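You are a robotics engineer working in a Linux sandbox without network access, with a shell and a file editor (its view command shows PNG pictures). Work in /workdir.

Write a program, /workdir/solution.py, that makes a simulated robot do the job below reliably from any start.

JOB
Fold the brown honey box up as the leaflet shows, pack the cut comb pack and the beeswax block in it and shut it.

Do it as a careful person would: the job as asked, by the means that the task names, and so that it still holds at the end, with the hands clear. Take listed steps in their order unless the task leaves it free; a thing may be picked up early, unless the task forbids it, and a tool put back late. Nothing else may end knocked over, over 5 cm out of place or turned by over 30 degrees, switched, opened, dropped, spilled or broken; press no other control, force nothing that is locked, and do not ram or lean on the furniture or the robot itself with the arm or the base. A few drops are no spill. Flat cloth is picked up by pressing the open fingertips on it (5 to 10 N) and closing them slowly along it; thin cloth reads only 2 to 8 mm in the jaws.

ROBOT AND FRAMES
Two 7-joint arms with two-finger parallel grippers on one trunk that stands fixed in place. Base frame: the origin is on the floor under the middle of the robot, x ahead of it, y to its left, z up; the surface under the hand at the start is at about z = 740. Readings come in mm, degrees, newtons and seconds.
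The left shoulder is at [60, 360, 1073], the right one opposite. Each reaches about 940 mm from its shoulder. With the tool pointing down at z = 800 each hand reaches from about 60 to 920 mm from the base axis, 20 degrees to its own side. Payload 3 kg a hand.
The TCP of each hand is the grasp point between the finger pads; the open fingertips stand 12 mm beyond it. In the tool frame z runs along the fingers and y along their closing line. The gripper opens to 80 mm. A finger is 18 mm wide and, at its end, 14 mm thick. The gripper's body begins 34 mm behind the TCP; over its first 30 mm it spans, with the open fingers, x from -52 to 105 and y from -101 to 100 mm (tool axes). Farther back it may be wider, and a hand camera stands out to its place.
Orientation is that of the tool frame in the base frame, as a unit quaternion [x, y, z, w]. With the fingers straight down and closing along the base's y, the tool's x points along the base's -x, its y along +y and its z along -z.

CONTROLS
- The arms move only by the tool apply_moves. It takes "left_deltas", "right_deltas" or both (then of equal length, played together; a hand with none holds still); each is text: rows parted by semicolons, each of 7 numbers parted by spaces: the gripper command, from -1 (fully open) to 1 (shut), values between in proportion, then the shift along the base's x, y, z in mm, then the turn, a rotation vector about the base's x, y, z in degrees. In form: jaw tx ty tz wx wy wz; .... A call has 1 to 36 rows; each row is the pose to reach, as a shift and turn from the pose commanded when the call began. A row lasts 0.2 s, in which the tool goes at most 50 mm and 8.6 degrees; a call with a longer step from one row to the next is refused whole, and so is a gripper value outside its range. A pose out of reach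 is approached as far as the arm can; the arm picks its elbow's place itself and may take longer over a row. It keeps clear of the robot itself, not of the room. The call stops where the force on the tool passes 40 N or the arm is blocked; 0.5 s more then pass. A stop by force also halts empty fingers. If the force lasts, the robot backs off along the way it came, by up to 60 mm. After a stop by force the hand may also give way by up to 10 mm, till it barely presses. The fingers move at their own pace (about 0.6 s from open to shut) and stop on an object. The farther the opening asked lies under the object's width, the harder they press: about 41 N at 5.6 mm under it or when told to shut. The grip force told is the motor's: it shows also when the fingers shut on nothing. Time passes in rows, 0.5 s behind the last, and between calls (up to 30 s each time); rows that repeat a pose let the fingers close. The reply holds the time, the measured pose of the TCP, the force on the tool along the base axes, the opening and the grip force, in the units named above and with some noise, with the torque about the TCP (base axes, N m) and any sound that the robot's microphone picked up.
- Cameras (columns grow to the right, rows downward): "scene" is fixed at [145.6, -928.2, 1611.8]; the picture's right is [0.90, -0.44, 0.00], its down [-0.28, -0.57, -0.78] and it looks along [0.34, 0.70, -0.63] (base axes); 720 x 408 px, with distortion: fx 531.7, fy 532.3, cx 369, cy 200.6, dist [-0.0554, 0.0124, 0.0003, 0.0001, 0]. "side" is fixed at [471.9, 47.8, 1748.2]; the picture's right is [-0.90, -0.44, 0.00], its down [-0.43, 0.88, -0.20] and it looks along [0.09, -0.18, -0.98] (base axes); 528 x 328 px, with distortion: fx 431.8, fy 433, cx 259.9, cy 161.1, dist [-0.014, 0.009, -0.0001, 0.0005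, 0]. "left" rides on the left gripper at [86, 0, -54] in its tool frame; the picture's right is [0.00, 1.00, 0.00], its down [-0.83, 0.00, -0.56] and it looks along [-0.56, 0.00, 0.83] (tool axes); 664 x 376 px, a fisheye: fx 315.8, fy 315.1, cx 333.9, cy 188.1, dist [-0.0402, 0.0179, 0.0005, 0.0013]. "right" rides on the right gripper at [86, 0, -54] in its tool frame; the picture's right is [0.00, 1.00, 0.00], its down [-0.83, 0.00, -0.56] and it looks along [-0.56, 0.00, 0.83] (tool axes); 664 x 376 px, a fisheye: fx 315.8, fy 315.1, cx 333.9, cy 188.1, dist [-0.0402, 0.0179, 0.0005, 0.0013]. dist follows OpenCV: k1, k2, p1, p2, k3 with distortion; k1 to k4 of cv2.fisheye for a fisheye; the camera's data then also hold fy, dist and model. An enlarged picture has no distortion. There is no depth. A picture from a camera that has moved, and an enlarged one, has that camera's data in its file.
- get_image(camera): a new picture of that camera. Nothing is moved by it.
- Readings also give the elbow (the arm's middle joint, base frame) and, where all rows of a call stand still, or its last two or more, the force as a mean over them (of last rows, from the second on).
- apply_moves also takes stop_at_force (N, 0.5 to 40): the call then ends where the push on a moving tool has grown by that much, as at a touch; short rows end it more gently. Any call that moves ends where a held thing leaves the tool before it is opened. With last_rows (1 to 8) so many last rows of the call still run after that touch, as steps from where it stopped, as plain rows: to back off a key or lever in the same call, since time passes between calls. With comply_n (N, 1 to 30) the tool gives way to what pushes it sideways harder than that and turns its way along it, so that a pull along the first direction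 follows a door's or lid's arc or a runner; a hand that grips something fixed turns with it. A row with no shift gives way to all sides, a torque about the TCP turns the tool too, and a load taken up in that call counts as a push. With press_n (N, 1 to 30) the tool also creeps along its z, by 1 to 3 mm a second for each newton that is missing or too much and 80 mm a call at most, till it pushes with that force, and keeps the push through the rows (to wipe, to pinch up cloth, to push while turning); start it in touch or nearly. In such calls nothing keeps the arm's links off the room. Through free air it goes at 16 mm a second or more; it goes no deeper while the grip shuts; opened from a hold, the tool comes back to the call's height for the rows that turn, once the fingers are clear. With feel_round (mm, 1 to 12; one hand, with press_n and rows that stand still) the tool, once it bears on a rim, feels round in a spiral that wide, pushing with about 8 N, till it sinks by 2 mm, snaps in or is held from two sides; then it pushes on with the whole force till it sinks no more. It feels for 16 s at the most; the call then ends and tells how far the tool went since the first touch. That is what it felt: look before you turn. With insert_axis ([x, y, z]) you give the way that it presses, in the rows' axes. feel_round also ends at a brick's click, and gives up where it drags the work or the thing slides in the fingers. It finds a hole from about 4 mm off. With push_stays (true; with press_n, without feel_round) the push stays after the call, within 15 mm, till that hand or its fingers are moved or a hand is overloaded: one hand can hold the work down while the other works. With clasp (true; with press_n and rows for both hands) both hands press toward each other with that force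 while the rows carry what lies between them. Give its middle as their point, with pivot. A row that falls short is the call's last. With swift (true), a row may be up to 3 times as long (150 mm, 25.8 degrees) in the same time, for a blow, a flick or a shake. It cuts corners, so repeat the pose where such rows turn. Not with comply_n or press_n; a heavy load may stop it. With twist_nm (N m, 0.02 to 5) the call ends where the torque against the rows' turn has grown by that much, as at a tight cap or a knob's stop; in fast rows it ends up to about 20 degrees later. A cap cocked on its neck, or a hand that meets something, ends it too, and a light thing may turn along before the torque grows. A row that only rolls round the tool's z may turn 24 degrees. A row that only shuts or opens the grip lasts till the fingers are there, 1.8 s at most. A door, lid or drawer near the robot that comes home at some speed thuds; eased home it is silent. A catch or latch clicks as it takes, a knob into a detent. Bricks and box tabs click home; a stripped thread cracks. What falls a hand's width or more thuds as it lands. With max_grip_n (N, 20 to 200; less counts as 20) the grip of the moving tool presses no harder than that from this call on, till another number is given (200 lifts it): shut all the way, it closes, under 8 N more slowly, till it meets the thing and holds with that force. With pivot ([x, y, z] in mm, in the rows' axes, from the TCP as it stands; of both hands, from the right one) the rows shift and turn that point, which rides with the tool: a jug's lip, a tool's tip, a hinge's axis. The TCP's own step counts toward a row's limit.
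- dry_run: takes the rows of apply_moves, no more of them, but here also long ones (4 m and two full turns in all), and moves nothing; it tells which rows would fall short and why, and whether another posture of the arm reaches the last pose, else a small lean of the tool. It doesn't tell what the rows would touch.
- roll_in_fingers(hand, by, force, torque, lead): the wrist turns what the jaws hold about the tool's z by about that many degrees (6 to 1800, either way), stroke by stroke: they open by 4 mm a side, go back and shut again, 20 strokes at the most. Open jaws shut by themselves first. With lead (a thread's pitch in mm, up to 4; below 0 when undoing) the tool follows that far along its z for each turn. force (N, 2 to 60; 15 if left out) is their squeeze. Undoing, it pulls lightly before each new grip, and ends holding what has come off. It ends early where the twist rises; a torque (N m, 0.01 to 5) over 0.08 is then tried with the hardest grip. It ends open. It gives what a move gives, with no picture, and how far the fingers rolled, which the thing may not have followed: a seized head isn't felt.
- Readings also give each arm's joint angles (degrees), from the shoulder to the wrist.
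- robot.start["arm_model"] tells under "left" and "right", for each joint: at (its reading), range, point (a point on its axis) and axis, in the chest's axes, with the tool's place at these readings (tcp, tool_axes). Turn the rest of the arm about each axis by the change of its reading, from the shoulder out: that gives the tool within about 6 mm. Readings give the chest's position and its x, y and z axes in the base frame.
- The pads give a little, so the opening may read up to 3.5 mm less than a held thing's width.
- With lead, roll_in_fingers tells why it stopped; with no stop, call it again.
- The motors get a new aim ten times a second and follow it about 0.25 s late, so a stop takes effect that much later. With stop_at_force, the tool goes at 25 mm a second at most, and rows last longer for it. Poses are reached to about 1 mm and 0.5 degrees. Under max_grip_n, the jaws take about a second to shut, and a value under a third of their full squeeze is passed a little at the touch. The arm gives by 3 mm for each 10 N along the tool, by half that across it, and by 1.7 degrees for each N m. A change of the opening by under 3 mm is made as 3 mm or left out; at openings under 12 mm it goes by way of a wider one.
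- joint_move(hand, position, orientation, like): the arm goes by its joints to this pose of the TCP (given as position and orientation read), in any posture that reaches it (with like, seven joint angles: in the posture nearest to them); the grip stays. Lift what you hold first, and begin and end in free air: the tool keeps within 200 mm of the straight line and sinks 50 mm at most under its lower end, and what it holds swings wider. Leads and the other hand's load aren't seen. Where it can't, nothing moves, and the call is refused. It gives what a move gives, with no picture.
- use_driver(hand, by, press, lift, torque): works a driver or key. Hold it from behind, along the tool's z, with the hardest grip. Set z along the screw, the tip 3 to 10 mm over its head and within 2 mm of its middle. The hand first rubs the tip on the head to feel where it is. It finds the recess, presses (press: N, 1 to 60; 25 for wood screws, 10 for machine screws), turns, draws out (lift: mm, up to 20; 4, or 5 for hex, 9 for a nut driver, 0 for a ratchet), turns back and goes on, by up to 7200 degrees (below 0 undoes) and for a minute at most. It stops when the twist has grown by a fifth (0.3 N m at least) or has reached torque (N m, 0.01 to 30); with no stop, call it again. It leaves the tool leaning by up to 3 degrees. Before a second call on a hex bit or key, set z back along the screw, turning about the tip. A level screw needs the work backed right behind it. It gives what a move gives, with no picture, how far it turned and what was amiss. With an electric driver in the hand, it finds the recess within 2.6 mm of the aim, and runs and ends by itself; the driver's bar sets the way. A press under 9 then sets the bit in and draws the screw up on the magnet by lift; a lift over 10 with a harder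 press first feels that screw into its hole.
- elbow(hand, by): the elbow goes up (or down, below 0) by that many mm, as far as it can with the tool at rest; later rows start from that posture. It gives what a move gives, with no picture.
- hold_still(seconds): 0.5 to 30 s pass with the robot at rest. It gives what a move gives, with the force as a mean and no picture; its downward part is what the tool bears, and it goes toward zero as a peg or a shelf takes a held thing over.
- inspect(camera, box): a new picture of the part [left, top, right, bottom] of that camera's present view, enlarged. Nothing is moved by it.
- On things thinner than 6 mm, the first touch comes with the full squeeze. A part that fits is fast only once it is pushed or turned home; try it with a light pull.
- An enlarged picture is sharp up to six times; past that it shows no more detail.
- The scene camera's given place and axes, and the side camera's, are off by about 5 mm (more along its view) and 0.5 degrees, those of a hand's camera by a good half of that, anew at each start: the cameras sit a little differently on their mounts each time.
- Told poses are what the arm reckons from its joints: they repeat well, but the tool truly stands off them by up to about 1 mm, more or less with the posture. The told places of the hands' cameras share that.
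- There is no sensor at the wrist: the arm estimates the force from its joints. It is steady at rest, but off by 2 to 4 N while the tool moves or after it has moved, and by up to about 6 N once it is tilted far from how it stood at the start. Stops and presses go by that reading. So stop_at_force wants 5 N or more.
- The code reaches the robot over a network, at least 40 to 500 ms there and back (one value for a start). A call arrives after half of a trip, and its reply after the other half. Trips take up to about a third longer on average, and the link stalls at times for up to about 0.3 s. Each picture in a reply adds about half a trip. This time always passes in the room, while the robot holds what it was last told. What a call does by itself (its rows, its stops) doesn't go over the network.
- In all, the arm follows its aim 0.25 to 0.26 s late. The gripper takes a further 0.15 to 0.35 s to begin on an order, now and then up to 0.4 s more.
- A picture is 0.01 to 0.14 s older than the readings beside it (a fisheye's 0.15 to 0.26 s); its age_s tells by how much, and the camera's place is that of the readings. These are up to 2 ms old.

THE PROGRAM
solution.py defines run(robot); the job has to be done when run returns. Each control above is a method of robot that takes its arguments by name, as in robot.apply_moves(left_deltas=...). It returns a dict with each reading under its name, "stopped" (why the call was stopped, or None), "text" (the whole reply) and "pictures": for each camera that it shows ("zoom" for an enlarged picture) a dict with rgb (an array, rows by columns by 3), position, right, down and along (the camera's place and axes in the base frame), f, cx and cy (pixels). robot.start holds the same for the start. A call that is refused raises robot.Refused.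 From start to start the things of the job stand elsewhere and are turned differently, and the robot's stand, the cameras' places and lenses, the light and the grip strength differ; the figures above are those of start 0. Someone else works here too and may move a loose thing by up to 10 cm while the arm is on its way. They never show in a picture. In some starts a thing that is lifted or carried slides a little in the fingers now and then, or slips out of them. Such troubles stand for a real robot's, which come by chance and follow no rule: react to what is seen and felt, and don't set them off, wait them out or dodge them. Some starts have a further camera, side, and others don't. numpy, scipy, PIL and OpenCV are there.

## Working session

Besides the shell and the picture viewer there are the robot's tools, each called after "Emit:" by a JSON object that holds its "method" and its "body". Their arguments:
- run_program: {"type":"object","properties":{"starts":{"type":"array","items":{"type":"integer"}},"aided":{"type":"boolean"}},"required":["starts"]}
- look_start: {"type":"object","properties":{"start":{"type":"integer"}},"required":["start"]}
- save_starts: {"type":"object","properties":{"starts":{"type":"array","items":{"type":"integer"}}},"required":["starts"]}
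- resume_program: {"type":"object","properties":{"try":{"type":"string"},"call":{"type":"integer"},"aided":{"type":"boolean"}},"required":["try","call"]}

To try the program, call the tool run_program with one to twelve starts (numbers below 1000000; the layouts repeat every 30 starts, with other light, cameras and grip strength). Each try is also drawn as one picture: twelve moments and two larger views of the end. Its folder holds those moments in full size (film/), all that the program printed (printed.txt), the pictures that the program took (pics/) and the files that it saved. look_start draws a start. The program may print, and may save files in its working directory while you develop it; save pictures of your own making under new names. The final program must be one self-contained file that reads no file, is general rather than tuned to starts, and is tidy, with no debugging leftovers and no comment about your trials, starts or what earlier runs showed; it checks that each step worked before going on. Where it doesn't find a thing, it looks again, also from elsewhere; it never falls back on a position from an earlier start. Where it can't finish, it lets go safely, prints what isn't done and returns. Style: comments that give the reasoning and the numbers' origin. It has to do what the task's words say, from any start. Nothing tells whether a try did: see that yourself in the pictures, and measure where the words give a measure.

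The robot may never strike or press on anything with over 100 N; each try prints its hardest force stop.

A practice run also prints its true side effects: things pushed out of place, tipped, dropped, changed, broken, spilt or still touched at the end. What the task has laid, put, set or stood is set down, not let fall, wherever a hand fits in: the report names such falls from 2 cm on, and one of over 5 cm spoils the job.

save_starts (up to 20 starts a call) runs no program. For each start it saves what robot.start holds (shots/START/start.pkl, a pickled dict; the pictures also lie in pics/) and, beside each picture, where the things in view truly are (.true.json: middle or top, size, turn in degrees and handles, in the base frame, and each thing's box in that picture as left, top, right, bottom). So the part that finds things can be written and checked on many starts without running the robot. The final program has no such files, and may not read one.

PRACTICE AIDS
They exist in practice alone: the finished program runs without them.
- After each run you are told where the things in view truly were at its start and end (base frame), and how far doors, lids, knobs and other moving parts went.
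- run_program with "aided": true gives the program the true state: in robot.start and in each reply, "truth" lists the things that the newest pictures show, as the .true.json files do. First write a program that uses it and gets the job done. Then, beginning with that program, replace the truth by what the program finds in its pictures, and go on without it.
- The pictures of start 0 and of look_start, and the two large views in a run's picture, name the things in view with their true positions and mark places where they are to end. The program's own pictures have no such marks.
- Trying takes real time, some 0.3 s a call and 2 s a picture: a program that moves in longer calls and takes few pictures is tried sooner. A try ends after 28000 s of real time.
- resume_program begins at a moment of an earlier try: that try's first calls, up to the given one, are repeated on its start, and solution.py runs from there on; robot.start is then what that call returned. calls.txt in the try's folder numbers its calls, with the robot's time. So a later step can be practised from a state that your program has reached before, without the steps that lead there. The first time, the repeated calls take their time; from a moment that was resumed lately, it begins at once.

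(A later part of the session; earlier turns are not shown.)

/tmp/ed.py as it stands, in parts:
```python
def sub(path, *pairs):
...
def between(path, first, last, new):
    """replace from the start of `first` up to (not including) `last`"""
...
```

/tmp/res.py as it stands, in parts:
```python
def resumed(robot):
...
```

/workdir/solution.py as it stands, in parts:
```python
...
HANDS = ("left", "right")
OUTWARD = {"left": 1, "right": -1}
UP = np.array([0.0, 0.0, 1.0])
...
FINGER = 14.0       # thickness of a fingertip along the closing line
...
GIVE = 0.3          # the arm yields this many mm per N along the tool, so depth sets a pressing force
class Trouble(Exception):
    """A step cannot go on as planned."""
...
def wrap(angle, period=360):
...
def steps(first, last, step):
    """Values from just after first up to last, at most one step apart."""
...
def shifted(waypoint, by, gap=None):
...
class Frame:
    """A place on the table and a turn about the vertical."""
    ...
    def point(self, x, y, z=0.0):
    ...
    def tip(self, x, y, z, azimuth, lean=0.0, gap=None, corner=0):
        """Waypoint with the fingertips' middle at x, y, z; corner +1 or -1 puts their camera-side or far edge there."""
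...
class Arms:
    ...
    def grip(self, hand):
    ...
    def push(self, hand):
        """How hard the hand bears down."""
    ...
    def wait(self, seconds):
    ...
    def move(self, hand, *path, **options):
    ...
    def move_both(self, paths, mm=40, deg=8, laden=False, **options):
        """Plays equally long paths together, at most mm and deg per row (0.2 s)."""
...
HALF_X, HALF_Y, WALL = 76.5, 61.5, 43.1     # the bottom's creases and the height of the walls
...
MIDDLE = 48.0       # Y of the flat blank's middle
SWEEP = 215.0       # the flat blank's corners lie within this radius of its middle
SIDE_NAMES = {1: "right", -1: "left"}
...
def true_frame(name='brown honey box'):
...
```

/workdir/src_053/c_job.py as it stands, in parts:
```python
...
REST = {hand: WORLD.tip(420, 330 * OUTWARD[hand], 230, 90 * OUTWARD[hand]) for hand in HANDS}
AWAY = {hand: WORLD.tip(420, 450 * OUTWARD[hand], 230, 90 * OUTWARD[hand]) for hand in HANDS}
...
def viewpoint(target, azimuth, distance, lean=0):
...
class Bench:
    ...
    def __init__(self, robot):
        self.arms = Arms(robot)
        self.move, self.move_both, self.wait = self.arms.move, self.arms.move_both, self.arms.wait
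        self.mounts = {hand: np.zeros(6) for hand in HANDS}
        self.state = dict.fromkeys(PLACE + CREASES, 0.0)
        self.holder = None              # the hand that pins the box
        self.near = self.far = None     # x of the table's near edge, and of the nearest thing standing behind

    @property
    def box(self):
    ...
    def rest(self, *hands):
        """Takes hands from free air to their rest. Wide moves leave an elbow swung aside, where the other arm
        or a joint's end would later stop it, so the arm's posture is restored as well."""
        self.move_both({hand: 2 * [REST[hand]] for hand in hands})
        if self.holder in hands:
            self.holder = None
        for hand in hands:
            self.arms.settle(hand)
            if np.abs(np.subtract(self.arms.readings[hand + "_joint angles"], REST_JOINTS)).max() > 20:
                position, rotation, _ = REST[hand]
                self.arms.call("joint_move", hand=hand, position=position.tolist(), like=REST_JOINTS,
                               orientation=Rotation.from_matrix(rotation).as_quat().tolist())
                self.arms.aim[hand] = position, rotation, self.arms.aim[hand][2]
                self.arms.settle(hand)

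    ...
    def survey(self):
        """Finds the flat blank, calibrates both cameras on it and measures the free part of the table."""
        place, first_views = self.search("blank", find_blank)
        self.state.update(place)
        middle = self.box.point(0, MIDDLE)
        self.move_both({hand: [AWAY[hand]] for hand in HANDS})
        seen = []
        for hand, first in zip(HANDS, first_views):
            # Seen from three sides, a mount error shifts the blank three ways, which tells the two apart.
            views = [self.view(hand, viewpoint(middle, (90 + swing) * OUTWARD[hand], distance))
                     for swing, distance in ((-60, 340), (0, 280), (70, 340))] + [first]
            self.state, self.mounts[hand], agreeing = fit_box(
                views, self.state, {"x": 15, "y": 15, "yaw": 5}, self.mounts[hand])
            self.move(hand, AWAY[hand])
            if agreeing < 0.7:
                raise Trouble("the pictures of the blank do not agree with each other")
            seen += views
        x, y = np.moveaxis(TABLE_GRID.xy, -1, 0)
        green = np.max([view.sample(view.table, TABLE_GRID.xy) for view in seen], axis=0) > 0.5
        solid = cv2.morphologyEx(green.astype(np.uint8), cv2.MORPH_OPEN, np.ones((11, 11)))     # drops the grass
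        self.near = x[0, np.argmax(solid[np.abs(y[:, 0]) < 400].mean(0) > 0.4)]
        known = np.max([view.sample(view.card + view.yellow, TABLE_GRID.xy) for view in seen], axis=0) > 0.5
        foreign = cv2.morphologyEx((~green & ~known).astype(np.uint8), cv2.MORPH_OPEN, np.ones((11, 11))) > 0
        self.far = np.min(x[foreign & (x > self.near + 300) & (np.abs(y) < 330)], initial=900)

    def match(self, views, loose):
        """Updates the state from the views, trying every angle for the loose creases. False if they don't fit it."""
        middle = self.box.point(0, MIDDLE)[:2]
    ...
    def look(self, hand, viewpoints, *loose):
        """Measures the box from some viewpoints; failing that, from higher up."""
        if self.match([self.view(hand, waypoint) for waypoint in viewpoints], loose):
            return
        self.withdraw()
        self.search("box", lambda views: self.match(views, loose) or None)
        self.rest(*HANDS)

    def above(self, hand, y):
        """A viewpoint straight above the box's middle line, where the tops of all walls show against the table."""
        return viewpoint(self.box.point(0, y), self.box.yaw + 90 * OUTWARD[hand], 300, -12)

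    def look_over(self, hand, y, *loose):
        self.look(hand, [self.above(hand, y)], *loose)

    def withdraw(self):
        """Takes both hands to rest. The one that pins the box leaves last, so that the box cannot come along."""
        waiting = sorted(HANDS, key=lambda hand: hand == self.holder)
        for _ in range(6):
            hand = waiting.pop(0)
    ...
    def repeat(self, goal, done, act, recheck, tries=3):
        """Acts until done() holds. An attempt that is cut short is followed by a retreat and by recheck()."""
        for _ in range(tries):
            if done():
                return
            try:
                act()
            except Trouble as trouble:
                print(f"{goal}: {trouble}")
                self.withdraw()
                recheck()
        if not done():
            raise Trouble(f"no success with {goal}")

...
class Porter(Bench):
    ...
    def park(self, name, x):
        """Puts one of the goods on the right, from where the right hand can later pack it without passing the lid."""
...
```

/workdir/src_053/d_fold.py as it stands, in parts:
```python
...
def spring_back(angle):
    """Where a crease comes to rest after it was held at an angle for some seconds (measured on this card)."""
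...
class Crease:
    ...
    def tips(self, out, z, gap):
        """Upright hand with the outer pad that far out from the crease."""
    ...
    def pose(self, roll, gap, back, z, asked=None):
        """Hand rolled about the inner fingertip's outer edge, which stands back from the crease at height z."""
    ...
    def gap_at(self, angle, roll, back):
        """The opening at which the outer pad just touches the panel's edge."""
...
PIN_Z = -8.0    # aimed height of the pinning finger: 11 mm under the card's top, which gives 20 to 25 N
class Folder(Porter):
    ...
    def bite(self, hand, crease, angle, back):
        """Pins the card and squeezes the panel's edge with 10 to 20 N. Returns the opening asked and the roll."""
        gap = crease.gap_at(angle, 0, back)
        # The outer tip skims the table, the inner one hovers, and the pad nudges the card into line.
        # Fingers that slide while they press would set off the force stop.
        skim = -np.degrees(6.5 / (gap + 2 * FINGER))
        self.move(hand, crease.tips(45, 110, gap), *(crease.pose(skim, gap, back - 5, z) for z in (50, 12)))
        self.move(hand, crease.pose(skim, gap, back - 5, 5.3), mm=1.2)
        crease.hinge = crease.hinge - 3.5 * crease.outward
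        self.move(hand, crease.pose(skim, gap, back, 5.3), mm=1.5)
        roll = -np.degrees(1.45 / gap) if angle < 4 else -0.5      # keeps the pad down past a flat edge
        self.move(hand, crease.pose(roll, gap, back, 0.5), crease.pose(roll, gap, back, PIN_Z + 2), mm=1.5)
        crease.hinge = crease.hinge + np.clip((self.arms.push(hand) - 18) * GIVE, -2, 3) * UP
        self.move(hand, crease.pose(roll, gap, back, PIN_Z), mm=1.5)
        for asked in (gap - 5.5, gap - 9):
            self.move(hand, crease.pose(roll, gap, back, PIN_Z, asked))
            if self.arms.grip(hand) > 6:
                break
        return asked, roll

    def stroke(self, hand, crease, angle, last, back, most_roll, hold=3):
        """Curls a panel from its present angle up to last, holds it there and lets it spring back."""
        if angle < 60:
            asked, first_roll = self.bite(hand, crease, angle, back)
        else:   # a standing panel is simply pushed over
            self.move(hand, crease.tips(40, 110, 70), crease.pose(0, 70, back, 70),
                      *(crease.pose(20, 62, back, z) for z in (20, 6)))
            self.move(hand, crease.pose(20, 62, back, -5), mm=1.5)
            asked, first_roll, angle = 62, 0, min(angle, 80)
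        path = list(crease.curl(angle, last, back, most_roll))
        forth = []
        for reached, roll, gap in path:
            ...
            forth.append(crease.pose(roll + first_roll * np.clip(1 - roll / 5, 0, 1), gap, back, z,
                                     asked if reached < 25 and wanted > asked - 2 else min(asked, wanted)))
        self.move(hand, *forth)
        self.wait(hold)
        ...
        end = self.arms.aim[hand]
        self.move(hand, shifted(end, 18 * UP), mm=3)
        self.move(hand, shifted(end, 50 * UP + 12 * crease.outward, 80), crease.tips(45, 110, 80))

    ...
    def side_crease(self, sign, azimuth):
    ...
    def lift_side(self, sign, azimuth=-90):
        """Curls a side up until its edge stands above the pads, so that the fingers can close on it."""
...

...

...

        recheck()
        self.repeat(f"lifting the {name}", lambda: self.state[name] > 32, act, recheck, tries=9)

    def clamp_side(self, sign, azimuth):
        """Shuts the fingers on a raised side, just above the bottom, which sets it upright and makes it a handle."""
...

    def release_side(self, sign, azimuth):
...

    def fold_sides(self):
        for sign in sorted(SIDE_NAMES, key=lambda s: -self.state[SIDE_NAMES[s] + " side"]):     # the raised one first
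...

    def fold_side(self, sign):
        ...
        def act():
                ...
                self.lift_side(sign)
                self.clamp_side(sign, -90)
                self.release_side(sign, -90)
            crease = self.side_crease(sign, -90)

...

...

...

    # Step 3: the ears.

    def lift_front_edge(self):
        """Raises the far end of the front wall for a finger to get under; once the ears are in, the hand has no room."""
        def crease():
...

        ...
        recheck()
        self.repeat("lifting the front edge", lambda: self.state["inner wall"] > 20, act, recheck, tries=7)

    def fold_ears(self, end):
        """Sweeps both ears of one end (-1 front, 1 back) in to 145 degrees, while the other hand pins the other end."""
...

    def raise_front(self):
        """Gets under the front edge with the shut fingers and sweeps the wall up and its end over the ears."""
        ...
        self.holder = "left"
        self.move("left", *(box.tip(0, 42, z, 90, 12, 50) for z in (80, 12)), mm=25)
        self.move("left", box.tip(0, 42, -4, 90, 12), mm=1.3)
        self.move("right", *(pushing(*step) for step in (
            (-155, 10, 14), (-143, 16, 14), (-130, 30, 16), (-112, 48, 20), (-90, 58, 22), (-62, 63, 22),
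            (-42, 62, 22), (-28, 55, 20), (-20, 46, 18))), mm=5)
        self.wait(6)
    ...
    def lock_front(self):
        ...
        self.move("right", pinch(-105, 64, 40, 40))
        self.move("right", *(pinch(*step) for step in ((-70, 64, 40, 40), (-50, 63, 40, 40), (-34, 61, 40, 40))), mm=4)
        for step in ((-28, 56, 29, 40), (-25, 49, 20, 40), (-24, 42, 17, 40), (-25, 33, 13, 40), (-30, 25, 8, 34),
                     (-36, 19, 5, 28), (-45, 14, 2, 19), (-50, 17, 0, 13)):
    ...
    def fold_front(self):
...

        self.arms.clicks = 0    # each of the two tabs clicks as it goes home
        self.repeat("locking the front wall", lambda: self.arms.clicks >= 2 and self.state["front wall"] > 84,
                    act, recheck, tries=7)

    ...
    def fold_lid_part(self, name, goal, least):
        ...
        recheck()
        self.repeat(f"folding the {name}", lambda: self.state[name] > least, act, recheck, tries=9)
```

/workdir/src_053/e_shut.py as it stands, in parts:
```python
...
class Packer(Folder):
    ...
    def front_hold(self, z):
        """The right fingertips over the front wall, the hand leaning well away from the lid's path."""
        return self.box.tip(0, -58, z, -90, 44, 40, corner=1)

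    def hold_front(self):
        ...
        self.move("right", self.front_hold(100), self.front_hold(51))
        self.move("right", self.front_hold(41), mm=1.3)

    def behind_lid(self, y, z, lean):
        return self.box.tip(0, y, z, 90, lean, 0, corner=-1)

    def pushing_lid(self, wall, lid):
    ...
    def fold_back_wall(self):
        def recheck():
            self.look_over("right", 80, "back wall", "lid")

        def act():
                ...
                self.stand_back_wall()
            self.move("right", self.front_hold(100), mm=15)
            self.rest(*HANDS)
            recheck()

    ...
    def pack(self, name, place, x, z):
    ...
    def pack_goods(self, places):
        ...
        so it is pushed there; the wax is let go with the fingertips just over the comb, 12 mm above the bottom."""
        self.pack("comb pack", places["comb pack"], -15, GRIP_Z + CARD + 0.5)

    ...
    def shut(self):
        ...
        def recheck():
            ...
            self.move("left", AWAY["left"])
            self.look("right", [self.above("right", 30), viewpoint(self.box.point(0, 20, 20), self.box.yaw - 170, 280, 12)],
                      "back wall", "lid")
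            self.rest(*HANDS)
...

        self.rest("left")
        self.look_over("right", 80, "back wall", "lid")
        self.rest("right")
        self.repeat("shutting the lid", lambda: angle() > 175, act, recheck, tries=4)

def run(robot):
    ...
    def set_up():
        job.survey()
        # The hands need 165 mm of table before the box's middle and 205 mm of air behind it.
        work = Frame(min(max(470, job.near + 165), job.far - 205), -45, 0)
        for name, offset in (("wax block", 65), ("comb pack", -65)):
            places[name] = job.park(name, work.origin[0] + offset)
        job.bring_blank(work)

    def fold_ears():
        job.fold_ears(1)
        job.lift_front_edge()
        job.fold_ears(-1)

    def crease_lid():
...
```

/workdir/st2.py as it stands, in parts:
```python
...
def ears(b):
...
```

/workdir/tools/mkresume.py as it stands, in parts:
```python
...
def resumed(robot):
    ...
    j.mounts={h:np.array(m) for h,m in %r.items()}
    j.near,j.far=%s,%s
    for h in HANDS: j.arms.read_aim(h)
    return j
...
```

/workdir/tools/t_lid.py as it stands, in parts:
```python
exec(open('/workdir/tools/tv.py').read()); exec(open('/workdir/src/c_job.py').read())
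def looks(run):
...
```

```bash
cd /workdir && cat > /tmp/e.py <<'E'
exec(open('tools/ed.py').read())
sub('src/c_job.py',
('''    def above(self, hand, y):
        """A viewpoint straight above the box's middle line, where the tops of all walls show against the table."""
        return viewpoint(self.box.point(0, y), self.box.yaw + 90 * OUTWARD[hand], 300, -12)

    def look_over(self, hand, y, *loose):
        self.look(hand, [self.above(hand, y)], *loose)
''','''    def look_over(self, hand, y, *loose):
        """Measures the box from above. Two opposite views cancel what is left of the camera's mount error."""
        self.rest(*HANDS)
        self.look(hand, [viewpoint(self.box.point(0, y), self.box.yaw + azimuth * OUTWARD[hand], 300, -12)
                         for azimuth in (0, 180)], *loose)
        self.rest(hand)
'''),
('''        self.near = self.far = None     # x of the table's near edge, and of the nearest thing standing behind
''','''        self.near = self.far = None     # x of the table's near edge, and of the nearest thing standing behind
        self.work = None                # the frame in which the box is to lie while it is folded
'''),
('''        self.far = np.min(x[foreign & (x > self.near + 300) & (np.abs(y) < 330)], initial=900)
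''','''        self.far = np.min(x[foreign & (x > self.near + 300) & (np.abs(y) < 330)], initial=900)
        # The hands need 165 mm of table before the box's middle and 205 mm of air behind it.
        self.work = Frame(min(max(470, self.near + 165), self.far - 205), -45, 0)
'''),
('''        self.move_both({hand: 2 * [REST[hand]] for hand in hands})
        if self.holder in hands:
''','''        hands = [hand for hand in hands if np.linalg.norm(self.arms.aim[hand][0] - REST[hand][0]) > 5]
        if hands:
            self.move_both({hand: 2 * [REST[hand]] for hand in hands})
        if self.holder in hands:
'''))
between('src/d_fold.py','    def clamp_side(self','    def fold_sides(self)','''    def slide(self, sign, azimuth, places=()):
        """Shuts the fingers on a raised side, which sets it upright, and slides the box by it through some places."""
        name = SIDE_NAMES[sign] + " side"
        crease = self.side_crease(sign, azimuth)
        low = 3.8 if self.state[name] < 70 else 10      # the outer finger has to get under a side that still leans
        self.move("right", crease.tips(42, 100, 80), crease.tips(42, low + 5, 80))
        self.move("right", crease.tips(42, low, 80), mm=1.5)
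        self.move("right", *2 * [crease.tips(2, low, 0)], max_grip_n=20)
        if not 1.5 < self.arms.gap("right") < 6:
            raise Trouble("the side is not between the fingers")
        self.move("right", crease.tips(2, low + 3, 0), mm=1.5)      # so that the inner finger does not drag the card on opening
        if places:
            self.move("right", *(place.tip(sign * (HALF_X + 2), 0, low + 3, azimuth) for place in places), mm=25, laden=True)
            self.state.update(x=places[-1].origin[0], y=places[-1].origin[1], yaw=places[-1].yaw)
        self.move("right", shifted(self.arms.aim["right"], 0, gap=80), max_grip_n=200)
        self.move("right", shifted(self.arms.aim["right"], 90 * UP))
        self.state[name] = max(self.state[name], spring_back(90))
        self.look("right", [self.side_crease(sign, azimuth).lookout], name)

    def in_place(self, distance, angle):
        return np.linalg.norm(self.box.origin - self.work.origin) < distance and abs(wrap(self.box.yaw)) < angle

    def bring_blank(self):
        """Raises one side and slides the blank by it to the work place, lid to the left."""
        sign = min((1, -1), key=lambda s: self.box.point(s * HALF_X, 0) @ [1, 0.3, 0])    # away from the leaflet
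        name = SIDE_NAMES[sign] + " side"

        def grip_azimuth():
            # A turn beyond the wrist's range begins with the hand the other way round and takes two grips.
            return -90 if -125 < wrap(self.box.yaw) < 105 else 90 - 360 * (wrap(self.box.yaw) > 0)

        def act():
            azimuth = grip_azimuth()
            self.lift_side(sign, azimuth)
            yaw, middle = wrap(self.box.yaw), self.box.point(0, MIDDLE)[:2]
            last_yaw = 0 if azimuth == -90 else yaw - 75 * np.sign(yaw)
            end = self.work.point(0, MIDDLE)[:2]
            swing_x = min(end[0], self.far - SWEEP - 25) if abs(yaw) > 10 else end[0]
            stations = [(min(swing_x, middle[0]), middle[1], yaw), (swing_x, end[1], yaw),
                        *((swing_x, end[1], angle) for angle in steps(yaw, last_yaw, 6))]
            if last_yaw == 0:
                stations.append((*end, 0))
            self.slide(sign, azimuth, [Frame(*Frame(*station).point(0, -MIDDLE)[:2], station[2]) for station in stations])

        self.rest(*HANDS)
        self.move("left", AWAY["left"])
        self.repeat("bringing the blank to the work place", lambda: self.in_place(20, 6), act,
                    lambda: self.look("right", [self.side_crease(sign, grip_azimuth()).lookout], name), tries=5)

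    def keep_in_place(self):
        """Every fold nudges the box. Once it has strayed, it is slid back by a standing side. True if that was done."""
        standing = [sign for sign, side in SIDE_NAMES.items() if self.state[side + " side"] > 70]
        if not standing or self.in_place(25, 8):
            return False
        self.rest(*HANDS)
        self.slide(standing[0], -90, [self.work])
        self.rest("right")
        return True

    def fold(self, goal, done, act, recheck, tries):
        """Repeats a fold until it is done, each time with the box at the work place."""
        def attempt():
            if self.keep_in_place():
                recheck()
            act()

        self.repeat(goal, done, attempt, recheck, tries)

''')
sub('src/d_fold.py',
('''                self.clamp_side(sign, -90)
                self.release_side(sign, -90)
''','''                self.slide(sign, -90)
'''),
('''self.repeat(f"lifting the {name}"''','''self.fold(f"lifting the {name}"'''),
('''        self.rest(*HANDS)
        self.repeat(f"folding the {name}", lambda: self.state[name] > 84, act, lambda: self.look_over("right", 10, name),
                    tries=5)''','''        self.rest(*HANDS)
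        self.fold(f"folding the {name}", lambda: self.state[name] > 84, act, lambda: self.look_over("right", 10, name), tries=5)'''),
('''self.repeat("lifting the front edge"''','''self.fold("lifting the front edge"'''),
('''        self.rest(*HANDS)
        recheck()
        self.repeat(f"folding the {part}s", lambda: min(self.state[name] for name in names.values()) > 65, act, recheck,
                    tries=4)
        self.rest(hand)
''','''        recheck()
        self.fold(f"folding the {part}s", lambda: min(self.state[name] for name in names.values()) > 65, act, recheck, tries=4)
'''),
('''        self.repeat("locking the front wall", lambda: self.arms.clicks >= 2 and self.state["front wall"] > 84,
                    act, recheck, tries=7)''','''        self.fold("locking the front wall", lambda: self.arms.clicks >= 2 and self.state["front wall"] > 84, act, recheck, tries=7)'''),
('''self.repeat(f"folding the {name}", lambda: self.state[name] > least''','''self.fold(f"folding the {name}", lambda: self.state[name] > least'''),
('''        self.move("left", *(box.tip(0, 42, z, 90, 12, 50) for z in (80, 12)), mm=25)
        self.move("left", box.tip(0, 42, -4, 90, 12), mm=1.3)
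''','''        self.move("left", *(box.tip(0, 39, z, 90, 18, 50) for z in (80, 13)), mm=25)   # both lean, or the wrists would meet
        self.move("left", box.tip(0, 39, -3, 90, 18), mm=1.3)
'''),
('''(-62, 63, 22),
            (-42, 62, 22), (-28, 55, 20), (-20, 46, 18))), mm=5)''','''(-62, 64, 25),
            (-42, 63, 26), (-29, 57, 26), (-22, 48, 26))), mm=5)'''),
)
sub('src/e_shut.py',
('''        self.rest(*HANDS)
        self.repeat("raising the back wall"''','''        self.rest(*HANDS)
        self.fold("raising the back wall"'''),
('''            self.move("right", self.front_hold(100), mm=15)
            self.rest(*HANDS)
''','''            self.move("right", self.front_hold(100), mm=15)
'''),
('''        job.survey()
        # The hands need 165 mm of table before the box's middle and 205 mm of air behind it.
        work = Frame(min(max(470, job.near + 165), job.far - 205), -45, 0)
''','''        job.survey()
'''),
('job.park(name, work.origin[0] + offset)','job.park(name, job.work.origin[0] + offset)'),
('job.bring_blank(work)','job.bring_blank()'),
('''        job.fold_ears(1)
        job.lift_front_edge()
        job.fold_ears(-1)
''','''        job.fold_ears(1)
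        job.fold_ears(-1)
        job.lift_front_edge()
'''),
('''            self.look("right", [self.above("right", 30), viewpoint(self.box.point(0, 20, 20), self.box.yaw - 170, 280, 12)],
                      "back wall", "lid")''','''            self.look("right", [viewpoint(self.box.point(0, 30), self.box.yaw - 90, 300, -12),
                                viewpoint(self.box.point(0, 20, 20), self.box.yaw - 170, 280, 12)], "back wall", "lid")'''),
('''        self.rest("left")
        self.look_over("right", 80, "back wall", "lid")
        self.rest("right")
''','''        self.look_over("right", 80, "back wall", "lid")
'''),
)
sub('tools/mkresume.py',("    j.near,j.far=%s,%s\n","    j.near,j.far=%s,%s; j.work=Frame(min(max(470, j.near + 165), j.far - 205), -45, 0)\n"))
E
python3 /tmp/e.py
cat > exp/e32.py <<'E'
def run(robot):
    j=resumed(robot)
    def bite(hand, crease, angle, back, step, opts, N):
        self=j
        gap = crease.gap_at(angle, 0, back)
        skim = -np.degrees(6.5 / (gap + 2 * FINGER))
        self.move(hand, crease.tips(45, 60, gap), *(crease.pose(skim, gap, back - 5, z) for z in (30, 12)), max_grip_n=200)
        self.move(hand, crease.pose(skim, gap, back - 5, 5.3), mm=1.2)
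        crease.hinge = crease.hinge - 3.5 * crease.outward
        self.move(hand, crease.pose(skim, gap, back, 5.3), mm=1.5)
        roll = -np.degrees(1.45 / gap) if angle < 4 else -0.5
        self.move(hand, crease.pose(roll, gap, back, 0.5), crease.pose(roll, gap, back, PIN_Z + 2), mm=1.5)
        crease.hinge = crease.hinge + np.clip((self.arms.push(hand) - N+4) * GIVE, -3, 3) * UP
        self.move(hand, crease.pose(roll, gap, back, PIN_Z), mm=1.5)
        r='N%.0f '%self.arms.push(hand)
        try:
            for k in (1,2,3):
                t=self.arms.readings['time_s']
                self.move(hand, crease.pose(roll, gap, back, PIN_Z, gap-k*step), **opts)
                r+='g%.1f f%.1f (%.1fs) '%(gap-self.arms.gap(hand),self.arms.grip(hand),self.arms.readings['time_s']-t)
                if self.arms.grip(hand) > 8: break
        except Trouble: r+='STOP'
        self.move(hand, shifted(self.arms.aim[hand], 18 * UP), mm=3)
        self.move(hand, shifted(self.arms.aim[hand], 30 * UP))
        return r
    for rep in range(3):
        for name,step,opts in (('A',5.5,{}),('B',3.1,{}),('C',5.5,{'max_grip_n':20}),('D',3.1,{'max_grip_n':20})):
            B=true_frame(); j.state.update(x=B.origin[0],y=B.origin[1]+1.5,yaw=B.yaw)
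            print(name, bite('right', j.side_crease(1,-90), 0, 30, step, opts, 23))
        B=true_frame(); j.state.update(x=B.origin[0],y=B.origin[1],yaw=B.yaw)
        j.move('right',shifted(j.arms.aim['right'],100*UP,80),max_grip_n=200)
        print(B.origin, j.keep_in_place(), true_frame().origin, true_frame().yaw)
E
python3 tools/mkresume.py 053_start10 123 > /tmp/res.py; ./mkd /tmp/res.py exp/e32.py; python3 -m py_compile solution.py; grep -n "above(\|clamp_side\|release_side" solution.py
```

```text
(no output)
```

Emit:
{"method": "resume_program", "body": {"try": "053_start10", "call": 123, "aided": true}}

```text
start 10: the program ran to its end; ended at 449 s after 138 calls; force stops 3, the hardest at 40 N; side effects: none; picture: runs/054_start10/film.png
truly, at the start (base frame, mm): brown honey box middle [540.0, 204.0, 741.0], turned 62.0 degrees; cut comb pack middle [707.0, 337.0, 750.0], turned -136.0 degrees; brown honey box inside top [538.0, 205.0, 743.0], turned 62.0 degrees; beeswax block middle [474.0, -95.0, 748.0], turned -139.0 degrees; brown honey box right lid wing middle [437.0, 359.0, 741.0], turned to 0.0 degrees (shut 90.0, open 0.0); brown honey box lid middle [398.0, 281.0, 741.0], turned to -0.0 degrees (shut 90.0, open 0.0); brown honey box lid flap middle [333.0, 315.0, 741.0], turned to -0.0 degrees (shut 90.0, open 0.0); brown honey box right back ear middle [513.0, 330.0, 741.0], turned to 0.0 degrees (shut 90.0, open 0.0); brown honey box back wall middle [466.0, 244.0, 741.0], turned to -0.0 degrees (shut 90.0, open 0.0); brown honey box left lid wing middle [354.0, 205.0, 741.0], turned to 0.0 degrees (shut 90.0, open 0.0); brown honey box left back ear middle [420.0, 157.0, 741.0], turned to 0.0 degrees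 (shut 90.0, open 0.0); brown honey box right side middle [586.0, 291.0, 741.0], turned to -0.0 degrees (shut 90.0, open 0.0); brown honey box left side middle [493.0, 118.0, 741.0], turned to 0.0 degrees (shut 90.0, open 0.0); brown honey box left front ear middle [568.0, 78.0, 741.0], turned to -0.0 degrees (shut 90.0, open 0.0); brown honey box right front ear middle [661.0, 250.0, 741.0], turned to -0.0 degrees (shut 90.0, open 0.0); brown honey box front wall middle [613.0, 165.0, 741.0], turned to -0.0 degrees (shut 90.0, open 0.0)
truly, at the end (base frame, mm): brown honey box middle [534.0, -46.0, 742.0], turned 0.0 degrees; cut comb pack middle [471.0, -402.0, 750.0], turned -91.0 degrees; brown honey box inside top [534.0, -44.0, 743.0], turned 0.0 degrees; beeswax block middle [601.0, -402.0, 748.0], turned -90.0 degrees; brown honey box left front ear middle [452.0, -131.0, 763.0], turned to -8.7 degrees (shut 90.0, open 0.0); brown honey box lid flap middle [534.0, 189.0, 741.0], turned to 0.1 degrees (shut 90.0, open 0.0); brown honey box inner wall middle [534.0, -178.0, 742.0], turned to -0.1 degrees (shut 90.0, open 0.0); brown honey box wall top middle [534.0, -154.0, 742.0], turned to -0.1 degrees (shut 90.0, open 0.0); brown honey box left lid wing middle [446.0, 118.0, 742.0], turned to 0.2 degrees (shut 90.0, open 0.0); brown honey box front wall middle [534.0, -129.0, 742.0], turned to 0.3 degrees (shut 90.0, open 0.0); brown honey box lid middle [534.0, 116.0, 742.0], turned to -0.2 degrees (shut 90.0, open 0.0); brown honey box left side middle [456.0, -46.0, 763.0], turned to 85.3 degrees (shut 90.0, open 0.0); brown honey box left back ear middle [452.0, 37.0, 763.0], turned to -8.9 degrees (shut 90.0, open 0.0); brown honey box right front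 ear middle [632.0, -131.0, 742.0], turned to 0.7 degrees (shut 90.0, open 0.0); brown honey box right lid wing middle [622.0, 118.0, 742.0], turned to 0.3 degrees (shut 90.0, open 0.0); brown honey box back wall middle [534.0, 38.0, 742.0], turned to 0.1 degrees (shut 90.0, open 0.0)
truly, parts that move: brown honey box right lid wing turns from 90 (shut) to 0 (open) degrees: 0 at the start, 0 to 0.3 on the way, 0.3 at the end; brown honey box lid turns from 90 (shut) to 0 (open) degrees: -0 at the start, -0.2 to 0.1 on the way, -0.2 at the end; brown honey box lid flap turns from 90 (shut) to 0 (open) degrees: -0 at the start, -0 to 0.1 on the way, 0.1 at the end; brown honey box right back ear turns from 90 (shut) to 0 (open) degrees: 0 at the start, 0 to 0.9 on the way, 0.9 at the end; brown honey box back wall turns from 90 (shut) to 0 (open) degrees: -0 at the start, -0.1 to 0.3 on the way, 0.1 at the end; brown honey box left lid wing turns from 90 (shut) to 0 (open) degrees: 0 at the start, 0 to 0.2 on the way, 0.2 at the end; brown honey box left back ear turns from 90 (shut) to 0 (open) degrees: 0 at the start, -24.5 to 0.1 on the way, -8.9 at the end; brown honey box right side turns from 90 (shut) to 0 (open) degrees: -0 at the start, -0 to 1.6 on the way, 1.3 at the end
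A N23 g5.0 f3.3 (1.2s) g9.8 f5.7 (1.1s) g15.6 f5.8 (1.2s) 
B N24 STOP
C N22 g2.7 f11.7 (1.2s) 
D N24 g0.6 f10.4 (1.3s) 
[508. -39. 740.] True [534. -45. 740.] 0.0
A N24 g5.0 f4.3 (1.4s) g9.5 f8.1 (1.1s) 
B N22 g0.6 f13.2 (1.3s) 
C N23 g3.7 f10.0 (1.6s) 
D N23 g0.6 f10.9 (1.2s) 
[509. -43. 740.] True [534. -45. 740.] 0.0
A N22 g4.0 f4.7 (1.0s) g9.8 f5.5 (1.1s) g15.9 f5.3 (1.0s) 
B N23 g1.0 f11.3 (1.3s) 
C N23 STOP
D N23 g0.3 f12.9 (1.2s) 
[504. -42. 740.] True [534. -46. 740.] 0.0
```

```bash
cd /workdir && python3 - <<'E'
s=open('exp/e32.py').read()
s=s.replace("step, opts, N):","step, opts, N, dr=0):").replace("if angle < 4 else -0.5","+dr")
s=s.replace("r='N%.0f '%self.arms.push(hand)","p,R=self.arms.pose(hand); r='N%.0f d%.1f '%(self.arms.push(hand),abs(R[2,1])*gap)")
a=s.index("    for rep in range(3):")
s=s[:a]+'''    for rep in range(6):
        for name,step,opts,N,dr in (('D',3.1,{'max_grip_n':20},23,0),('H',3.1,{'max_grip_n':20},23,0.9),('L',3.1,{'max_grip_n':20},17,0),('HB',3.1,{},23,0.9)):
            B=true_frame(); j.state.update(x=B.origin[0],y=B.origin[1]+1.5,yaw=B.yaw)
            print(name, bite('right', j.side_crease(1,-90), 0, 30, step, opts, N, dr), end=' | ')
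        B=true_frame(); j.state.update(x=B.origin[0],y=B.origin[1],yaw=B.yaw)
        j.move('right',shifted(j.arms.aim['right'],100*UP,80),max_grip_n=200)
        print(B.origin, j.keep_in_place())
'''
open('exp/e32.py','w').write(s)
E
./mkd /tmp/res.py exp/e32.py; python3 -m py_compile solution.py
```

```text
(no output)
```

Emit:
{"method": "resume_program", "body": {"try": "053_start10", "call": 123, "aided": true}}

```text
start 10: the program ran to its end; ended at 590 s after 233 calls; force stops 1, the hardest at 40 N; side effects: none; picture: runs/055_start10/film.png
truly, at the start (base frame, mm): brown honey box middle [540.0, 204.0, 741.0], turned 62.0 degrees; cut comb pack middle [707.0, 337.0, 750.0], turned -136.0 degrees; brown honey box inside top [538.0, 205.0, 743.0], turned 62.0 degrees; beeswax block middle [474.0, -95.0, 748.0], turned -139.0 degrees; brown honey box right lid wing middle [437.0, 359.0, 741.0], turned to 0.0 degrees (shut 90.0, open 0.0); brown honey box lid middle [398.0, 281.0, 741.0], turned to -0.0 degrees (shut 90.0, open 0.0); brown honey box lid flap middle [333.0, 315.0, 741.0], turned to -0.0 degrees (shut 90.0, open 0.0); brown honey box right back ear middle [513.0, 330.0, 741.0], turned to 0.0 degrees (shut 90.0, open 0.0); brown honey box back wall middle [466.0, 244.0, 741.0], turned to -0.0 degrees (shut 90.0, open 0.0); brown honey box left lid wing middle [354.0, 205.0, 741.0], turned to 0.0 degrees (shut 90.0, open 0.0); brown honey box left back ear middle [420.0, 157.0, 741.0], turned to 0.0 degrees (shut 90.0, open 0.0); brown honey box right side middle [586.0, 291.0, 741.0], turned to -0.0 degrees (shut 90.0, open 0.0); brown honey box left side middle [493.0, 118.0, 741.0], turned to 0.0 degrees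 (shut 90.0, open 0.0); brown honey box left front ear middle [568.0, 78.0, 741.0], turned to -0.0 degrees (shut 90.0, open 0.0); brown honey box right front ear middle [661.0, 250.0, 741.0], turned to -0.0 degrees (shut 90.0, open 0.0); brown honey box front wall middle [613.0, 165.0, 741.0], turned to -0.0 degrees (shut 90.0, open 0.0)
truly, at the end (base frame, mm): brown honey box middle [534.0, -45.0, 742.0], turned 0.0 degrees; cut comb pack middle [471.0, -402.0, 750.0], turned -91.0 degrees; brown honey box inside top [534.0, -43.0, 743.0], turned 0.0 degrees; beeswax block middle [601.0, -402.0, 748.0], turned -90.0 degrees; brown honey box left front ear middle [451.0, -130.0, 763.0], turned to -8.7 degrees (shut 90.0, open 0.0); brown honey box lid flap middle [535.0, 190.0, 742.0], turned to 0.1 degrees (shut 90.0, open 0.0); brown honey box inner wall middle [534.0, -178.0, 742.0], turned to -0.0 degrees (shut 90.0, open 0.0); brown honey box wall top middle [534.0, -153.0, 742.0], turned to -0.0 degrees (shut 90.0, open 0.0); brown honey box left lid wing middle [447.0, 119.0, 742.0], turned to 0.1 degrees (shut 90.0, open 0.0); brown honey box front wall middle [534.0, -128.0, 742.0], turned to 0.1 degrees (shut 90.0, open 0.0); brown honey box lid middle [534.0, 116.0, 742.0], turned to -0.0 degrees (shut 90.0, open 0.0); brown honey box left side middle [456.0, -45.0, 763.0], turned to 85.3 degrees (shut 90.0, open 0.0); brown honey box left back ear middle [452.0, 38.0, 763.0], turned to -8.9 degrees (shut 90.0, open 0.0); brown honey box right front ear middle [632.0, -131.0, 742.0], turned to 1.0 degrees (shut 90.0, open 0.0); brown honey box right lid wing middle [622.0, 119.0, 742.0], turned to 0.2 degrees (shut 90.0, open 0.0); brown honey box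 back wall middle [534.0, 38.0, 742.0], turned to 0.0 degrees (shut 90.0, open 0.0)
truly, parts that move: brown honey box right lid wing turns from 90 (shut) to 0 (open) degrees: 0 at the start, 0 to 0.3 on the way, 0.2 at the end; brown honey box lid turns from 90 (shut) to 0 (open) degrees: -0 at the start, -0.1 to -0 on the way, -0 at the end; brown honey box lid flap turns from 90 (shut) to 0 (open) degrees: -0 at the start, -0 to 0.1 on the way, 0.1 at the end; brown honey box right back ear turns from 90 (shut) to 0 (open) degrees: 0 at the start, 0 to 0.8 on the way, 0.8 at the end; brown honey box back wall turns from 90 (shut) to 0 (open) degrees: -0 at the start, -0 to 0.2 on the way, 0 at the end; brown honey box left lid wing turns from 90 (shut) to 0 (open) degrees: 0 at the start, 0 to 0.2 on the way, 0.1 at the end; brown honey box left back ear turns from 90 (shut) to 0 (open) degrees: 0 at the start, -9 to 0 on the way, -8.9 at the end; brown honey box right side turns from 90 (shut) to 0 (open) degrees: -0 at the start, -0 to 1.4 on the way, 1.3 at the end
D N23 d2.0 g0.3 f10.8 (1.3s)  | H N20 d1.3 g0.3 f13.2 (1.3s)  | L N20 d2.0 g0.6 f12.4 (1.3s)  | HB N22 d1.6 g1.0 f8.5 (1.3s)  | [514. -39. 740.] False
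D N22 d2.1 g0.6 f9.3 (1.3s)  | H N23 d1.3 g0.6 f11.7 (1.3s)  | L N18 d2.1 g0.6 f8.5 (1.2s)  | HB N21 d1.3 g0.3 f11.8 (1.1s)  | [496. -36. 740.] True
D N23 d2.1 g1.0 f11.2 (1.3s)  | H N23 d1.3 g1.3 f7.1 (1.3s) g3.0 f15.0 (1.4s)  | L N19 d2.1 STOP | HB N22 d1.6 g0.6 f10.3 (1.3s)  | [514. -42. 740.] False
D N24 d2.0 g0.6 f9.6 (1.3s)  | H N22 d1.5 g0.3 f13.5 (1.3s)  | L N21 d2.1 g0.3 f9.7 (1.3s)  | HB N23 d1.6 g-0.1 f13.3 (1.7s)  | [495. -38. 740.] True
D N23 d2.1 g0.6 f9.6 (1.3s)  | H N21 d1.3 g0.6 f13.2 (1.2s)  | L N19 d2.1 g1.0 f9.1 (1.3s)  | HB N22 d1.6 g0.6 f12.9 (1.2s)  | [514. -44. 740.] False
D N23 d2.0 g0.3 f9.9 (1.3s)  | H N22 d1.6 g0.3 f12.8 (1.2s)  | L N21 d2.1 g0.6 f10.1 (1.3s)  | HB N22 d1.4 g0.3 f13.9 (1.3s)  | [494. -41. 740.] True
```

```bash
cd /workdir && cat > /tmp/e.py <<'E'
exec(open('tools/ed.py').read())
sub('src/d_fold.py',
('''if angle < 4 else -0.5      # keeps the pad down past a flat edge''','''if angle < 4 else 0.4       # keeps the pad down past a flat edge'''),
('''        for asked in (gap - 5.5, gap - 9):
            self.move(hand, crease.pose(roll, gap, back, PIN_Z, asked))
            if self.arms.grip(hand) > 6:
                break
''','''        for asked in gap - 3.1 * np.arange(1, 4):       # the jaws' least step; a longer one tears the pinning finger loose
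            self.move(hand, crease.pose(roll, gap, back, PIN_Z, asked), max_grip_n=20)
            if self.arms.grip(hand) > 8:
                break
'''),
('''asked if reached < 25 and wanted > asked - 2 else min(asked, wanted)))''','''asked if reached < 25 and gap > path[0][2] - 1.5 else min(asked, wanted)))'''),
('''        self.move(hand, shifted(end, 18 * UP), mm=3)
''','''        self.move(hand, shifted(end, 18 * UP), mm=3, max_grip_n=200)
'''),
('''(-50, 63, 40, 40), (-34, 61, 40, 40))), mm=4)
        for step in ((-28, 56, 29, 40), (-25, 49, 20, 40), (-24, 42, 17, 40), (-25, 33, 13, 40), (-30, 25, 8, 34),''',
'''(-50, 63, 40, 40), (-35, 61, 40, 40))), mm=4)
        for step in ((-29, 56, 29, 40), (-26, 49, 20, 40), (-25, 42, 17, 40), (-26, 33, 13, 40), (-30, 25, 8, 34),'''),
('''"""Raises the far end of the front wall for a finger to get under; once the ears are in, the hand has no room."""''',
 '''"""Raises the far end of the front wall for a finger to get under. The pinning finger stands between the ears."""'''),
('''    # Step 3: the ears.

''',''),
)
s=open('src/d_fold.py').read()
i=s.index('    def lift_front_edge'); j=s.index('    def fold_ears'); k=s.index('    def raise_front')
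s=s[:i]+'    # Step 3: the ears.\n\n'+s[j:k]+s[i:j]+s[k:]
open('src/d_fold.py','w').write(s)
sub('src/d_fold.py',('''        self.arms.clicks = 0    # each''','''        self.lift_front_edge()
        recheck()
        self.arms.clicks = 0    # each'''))
sub('src/e_shut.py',
('''        job.lift_front_edge()
''',''),
('self.box.tip(0, -58, z, -90, 44, 40, corner=1)','self.box.tip(0, -59.5, z, -90, 44, 40, corner=1)'),
('''        self.move("right", self.front_hold(41), mm=1.3)
''','''        self.move("right", self.front_hold(41), mm=1.3)
        self.wait(1.5)
        if self.arms.push("right") < 12:
            raise Trouble("the fingers have slipped off the front wall")
'''),
('''        self.pack("comb pack", places''','''        self.keep_in_place()
        self.pack("comb pack", places'''),
)
E
python3 /tmp/e.py
cat > exp/e33.py <<'E'
def run(robot):
    j=resumed(robot)
    try:
        j.fold_sides(); j.fold_ears(1); j.fold_ears(-1); j.fold_front()
    except Trouble as e: print(e)
E
./mkd /tmp/res.py exp/e33.py; python3 -m py_compile solution.py
```

```text
(no output)
```

Emit:
{"method": "resume_program", "body": {"try": "053_start10", "call": 123, "aided": true}}

```text
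start 10: the program ran to its end; ended at 722 s after 226 calls; force stops 1, the hardest at 40 N; side effects: none; picture: runs/056_start10/film.png
truly, at the start (base frame, mm): brown honey box middle [540.0, 204.0, 741.0], turned 62.0 degrees; cut comb pack middle [707.0, 337.0, 750.0], turned -136.0 degrees; brown honey box inside top [538.0, 205.0, 743.0], turned 62.0 degrees; beeswax block middle [474.0, -95.0, 748.0], turned -139.0 degrees; brown honey box right lid wing middle [437.0, 359.0, 741.0], turned to 0.0 degrees (shut 90.0, open 0.0); brown honey box lid middle [398.0, 281.0, 741.0], turned to -0.0 degrees (shut 90.0, open 0.0); brown honey box lid flap middle [333.0, 315.0, 741.0], turned to -0.0 degrees (shut 90.0, open 0.0); brown honey box right back ear middle [513.0, 330.0, 741.0], turned to 0.0 degrees (shut 90.0, open 0.0); brown honey box back wall middle [466.0, 244.0, 741.0], turned to -0.0 degrees (shut 90.0, open 0.0); brown honey box left lid wing middle [354.0, 205.0, 741.0], turned to 0.0 degrees (shut 90.0, open 0.0); brown honey box left back ear middle [420.0, 157.0, 741.0], turned to 0.0 degrees (shut 90.0, open 0.0); brown honey box right side middle [586.0, 291.0, 741.0], turned to -0.0 degrees (shut 90.0, open 0.0); brown honey box left side middle [493.0, 118.0, 741.0], turned to 0.0 degrees (shut 90.0, open 0.0); brown honey box left front ear middle [568.0, 78.0, 741.0], turned to -0.0 degrees (shut 90.0, open 0.0); brown honey box right front ear middle [661.0, 250.0, 741.0], turned to -0.0 degrees (shut 90.0, open 0.0); brown honey box front wall middle [613.0, 165.0, 741.0], turned to -0.0 degrees (shut 90.0, open 0.0)
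truly, at the end (base frame, mm): brown honey box middle [540.0, -36.0, 742.0], turned 0.0 degrees; cut comb pack middle [471.0, -402.0, 750.0], turned -91.0 degrees; brown honey box inside top [540.0, -35.0, 743.0], turned 0.0 degrees; beeswax block middle [601.0, -402.0, 748.0], turned -90.0 degrees; brown honey box lid flap middle [538.0, 198.0, 742.0], turned to 0.2 degrees (shut 90.0, open 0.0); brown honey box left lid wing middle [451.0, 127.0, 742.0], turned to 0.3 degrees (shut 90.0, open 0.0); brown honey box left front ear middle [490.0, -95.0, 764.0], turned to 89.5 degrees (shut 90.0, open 0.0); brown honey box wall top middle [540.0, -95.0, 785.0], turned to 78.8 degrees (shut 90.0, open 0.0); brown honey box lid middle [539.0, 125.0, 741.0], turned to 0.0 degrees (shut 90.0, open 0.0); brown honey box front wall middle [540.0, -98.0, 763.0], turned to 89.4 degrees (shut 90.0, open 0.0); brown honey box inner wall middle [540.0, -91.0, 765.0], turned to 100.1 degrees (shut 90.0, open 0.0); brown honey box right front ear middle [590.0, -95.0, 764.0], turned to 89.5 degrees (shut 90.0, open 0.0); brown honey box left side middle [463.0, -37.0, 763.0], turned to 88.7 degrees (shut 90.0, open 0.0); brown honey box right lid wing middle [626.0, 128.0, 742.0], turned to 0.6 degrees (shut 90.0, open 0.0); brown honey box left back ear middle [486.0, 27.0, 763.0], turned to 76.9 degrees (shut 90.0, open 0.0); brown honey box back wall middle [539.0, 47.0, 742.0], turned to -0.0 degrees (shut 90.0, open 0.0)
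truly, parts that move: brown honey box right lid wing turns from 90 (shut) to 0 (open) degrees: 0 at the start, 0 to 0.6 on the way, 0.6 at the end; brown honey box lid turns from 90 (shut) to 0 (open) degrees: -0 at the start, -0.1 to 0.7 on the way, 0 at the end; brown honey box lid flap turns from 90 (shut) to 0 (open) degrees: -0 at the start, -0 to 0.2 on the way, 0.2 at the end; brown honey box right back ear turns from 90 (shut) to 0 (open) degrees: 0 at the start, -27.4 to 141.3 on the way, 76.4 at the end; brown honey box back wall turns from 90 (shut) to 0 (open) degrees: -0 at the start, -1 to 0.9 on the way, -0 at the end; brown honey box left lid wing turns from 90 (shut) to 0 (open) degrees: 0 at the start, 0 to 0.4 on the way, 0.3 at the end; brown honey box left back ear turns from 90 (shut) to 0 (open) degrees: 0 at the start, -9 to 143.2 on the way, 76.9 at the end; brown honey box right side turns from 90 (shut) to 0 (open) degrees: -0 at the start, -0 to 148 on the way, 88.7 at the end
lifting the right side: stopped in row 1 (right hand): the force on the tool passed its limit at 40 N (the readings are from after the stop); the commanded pose is now the measured one
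```

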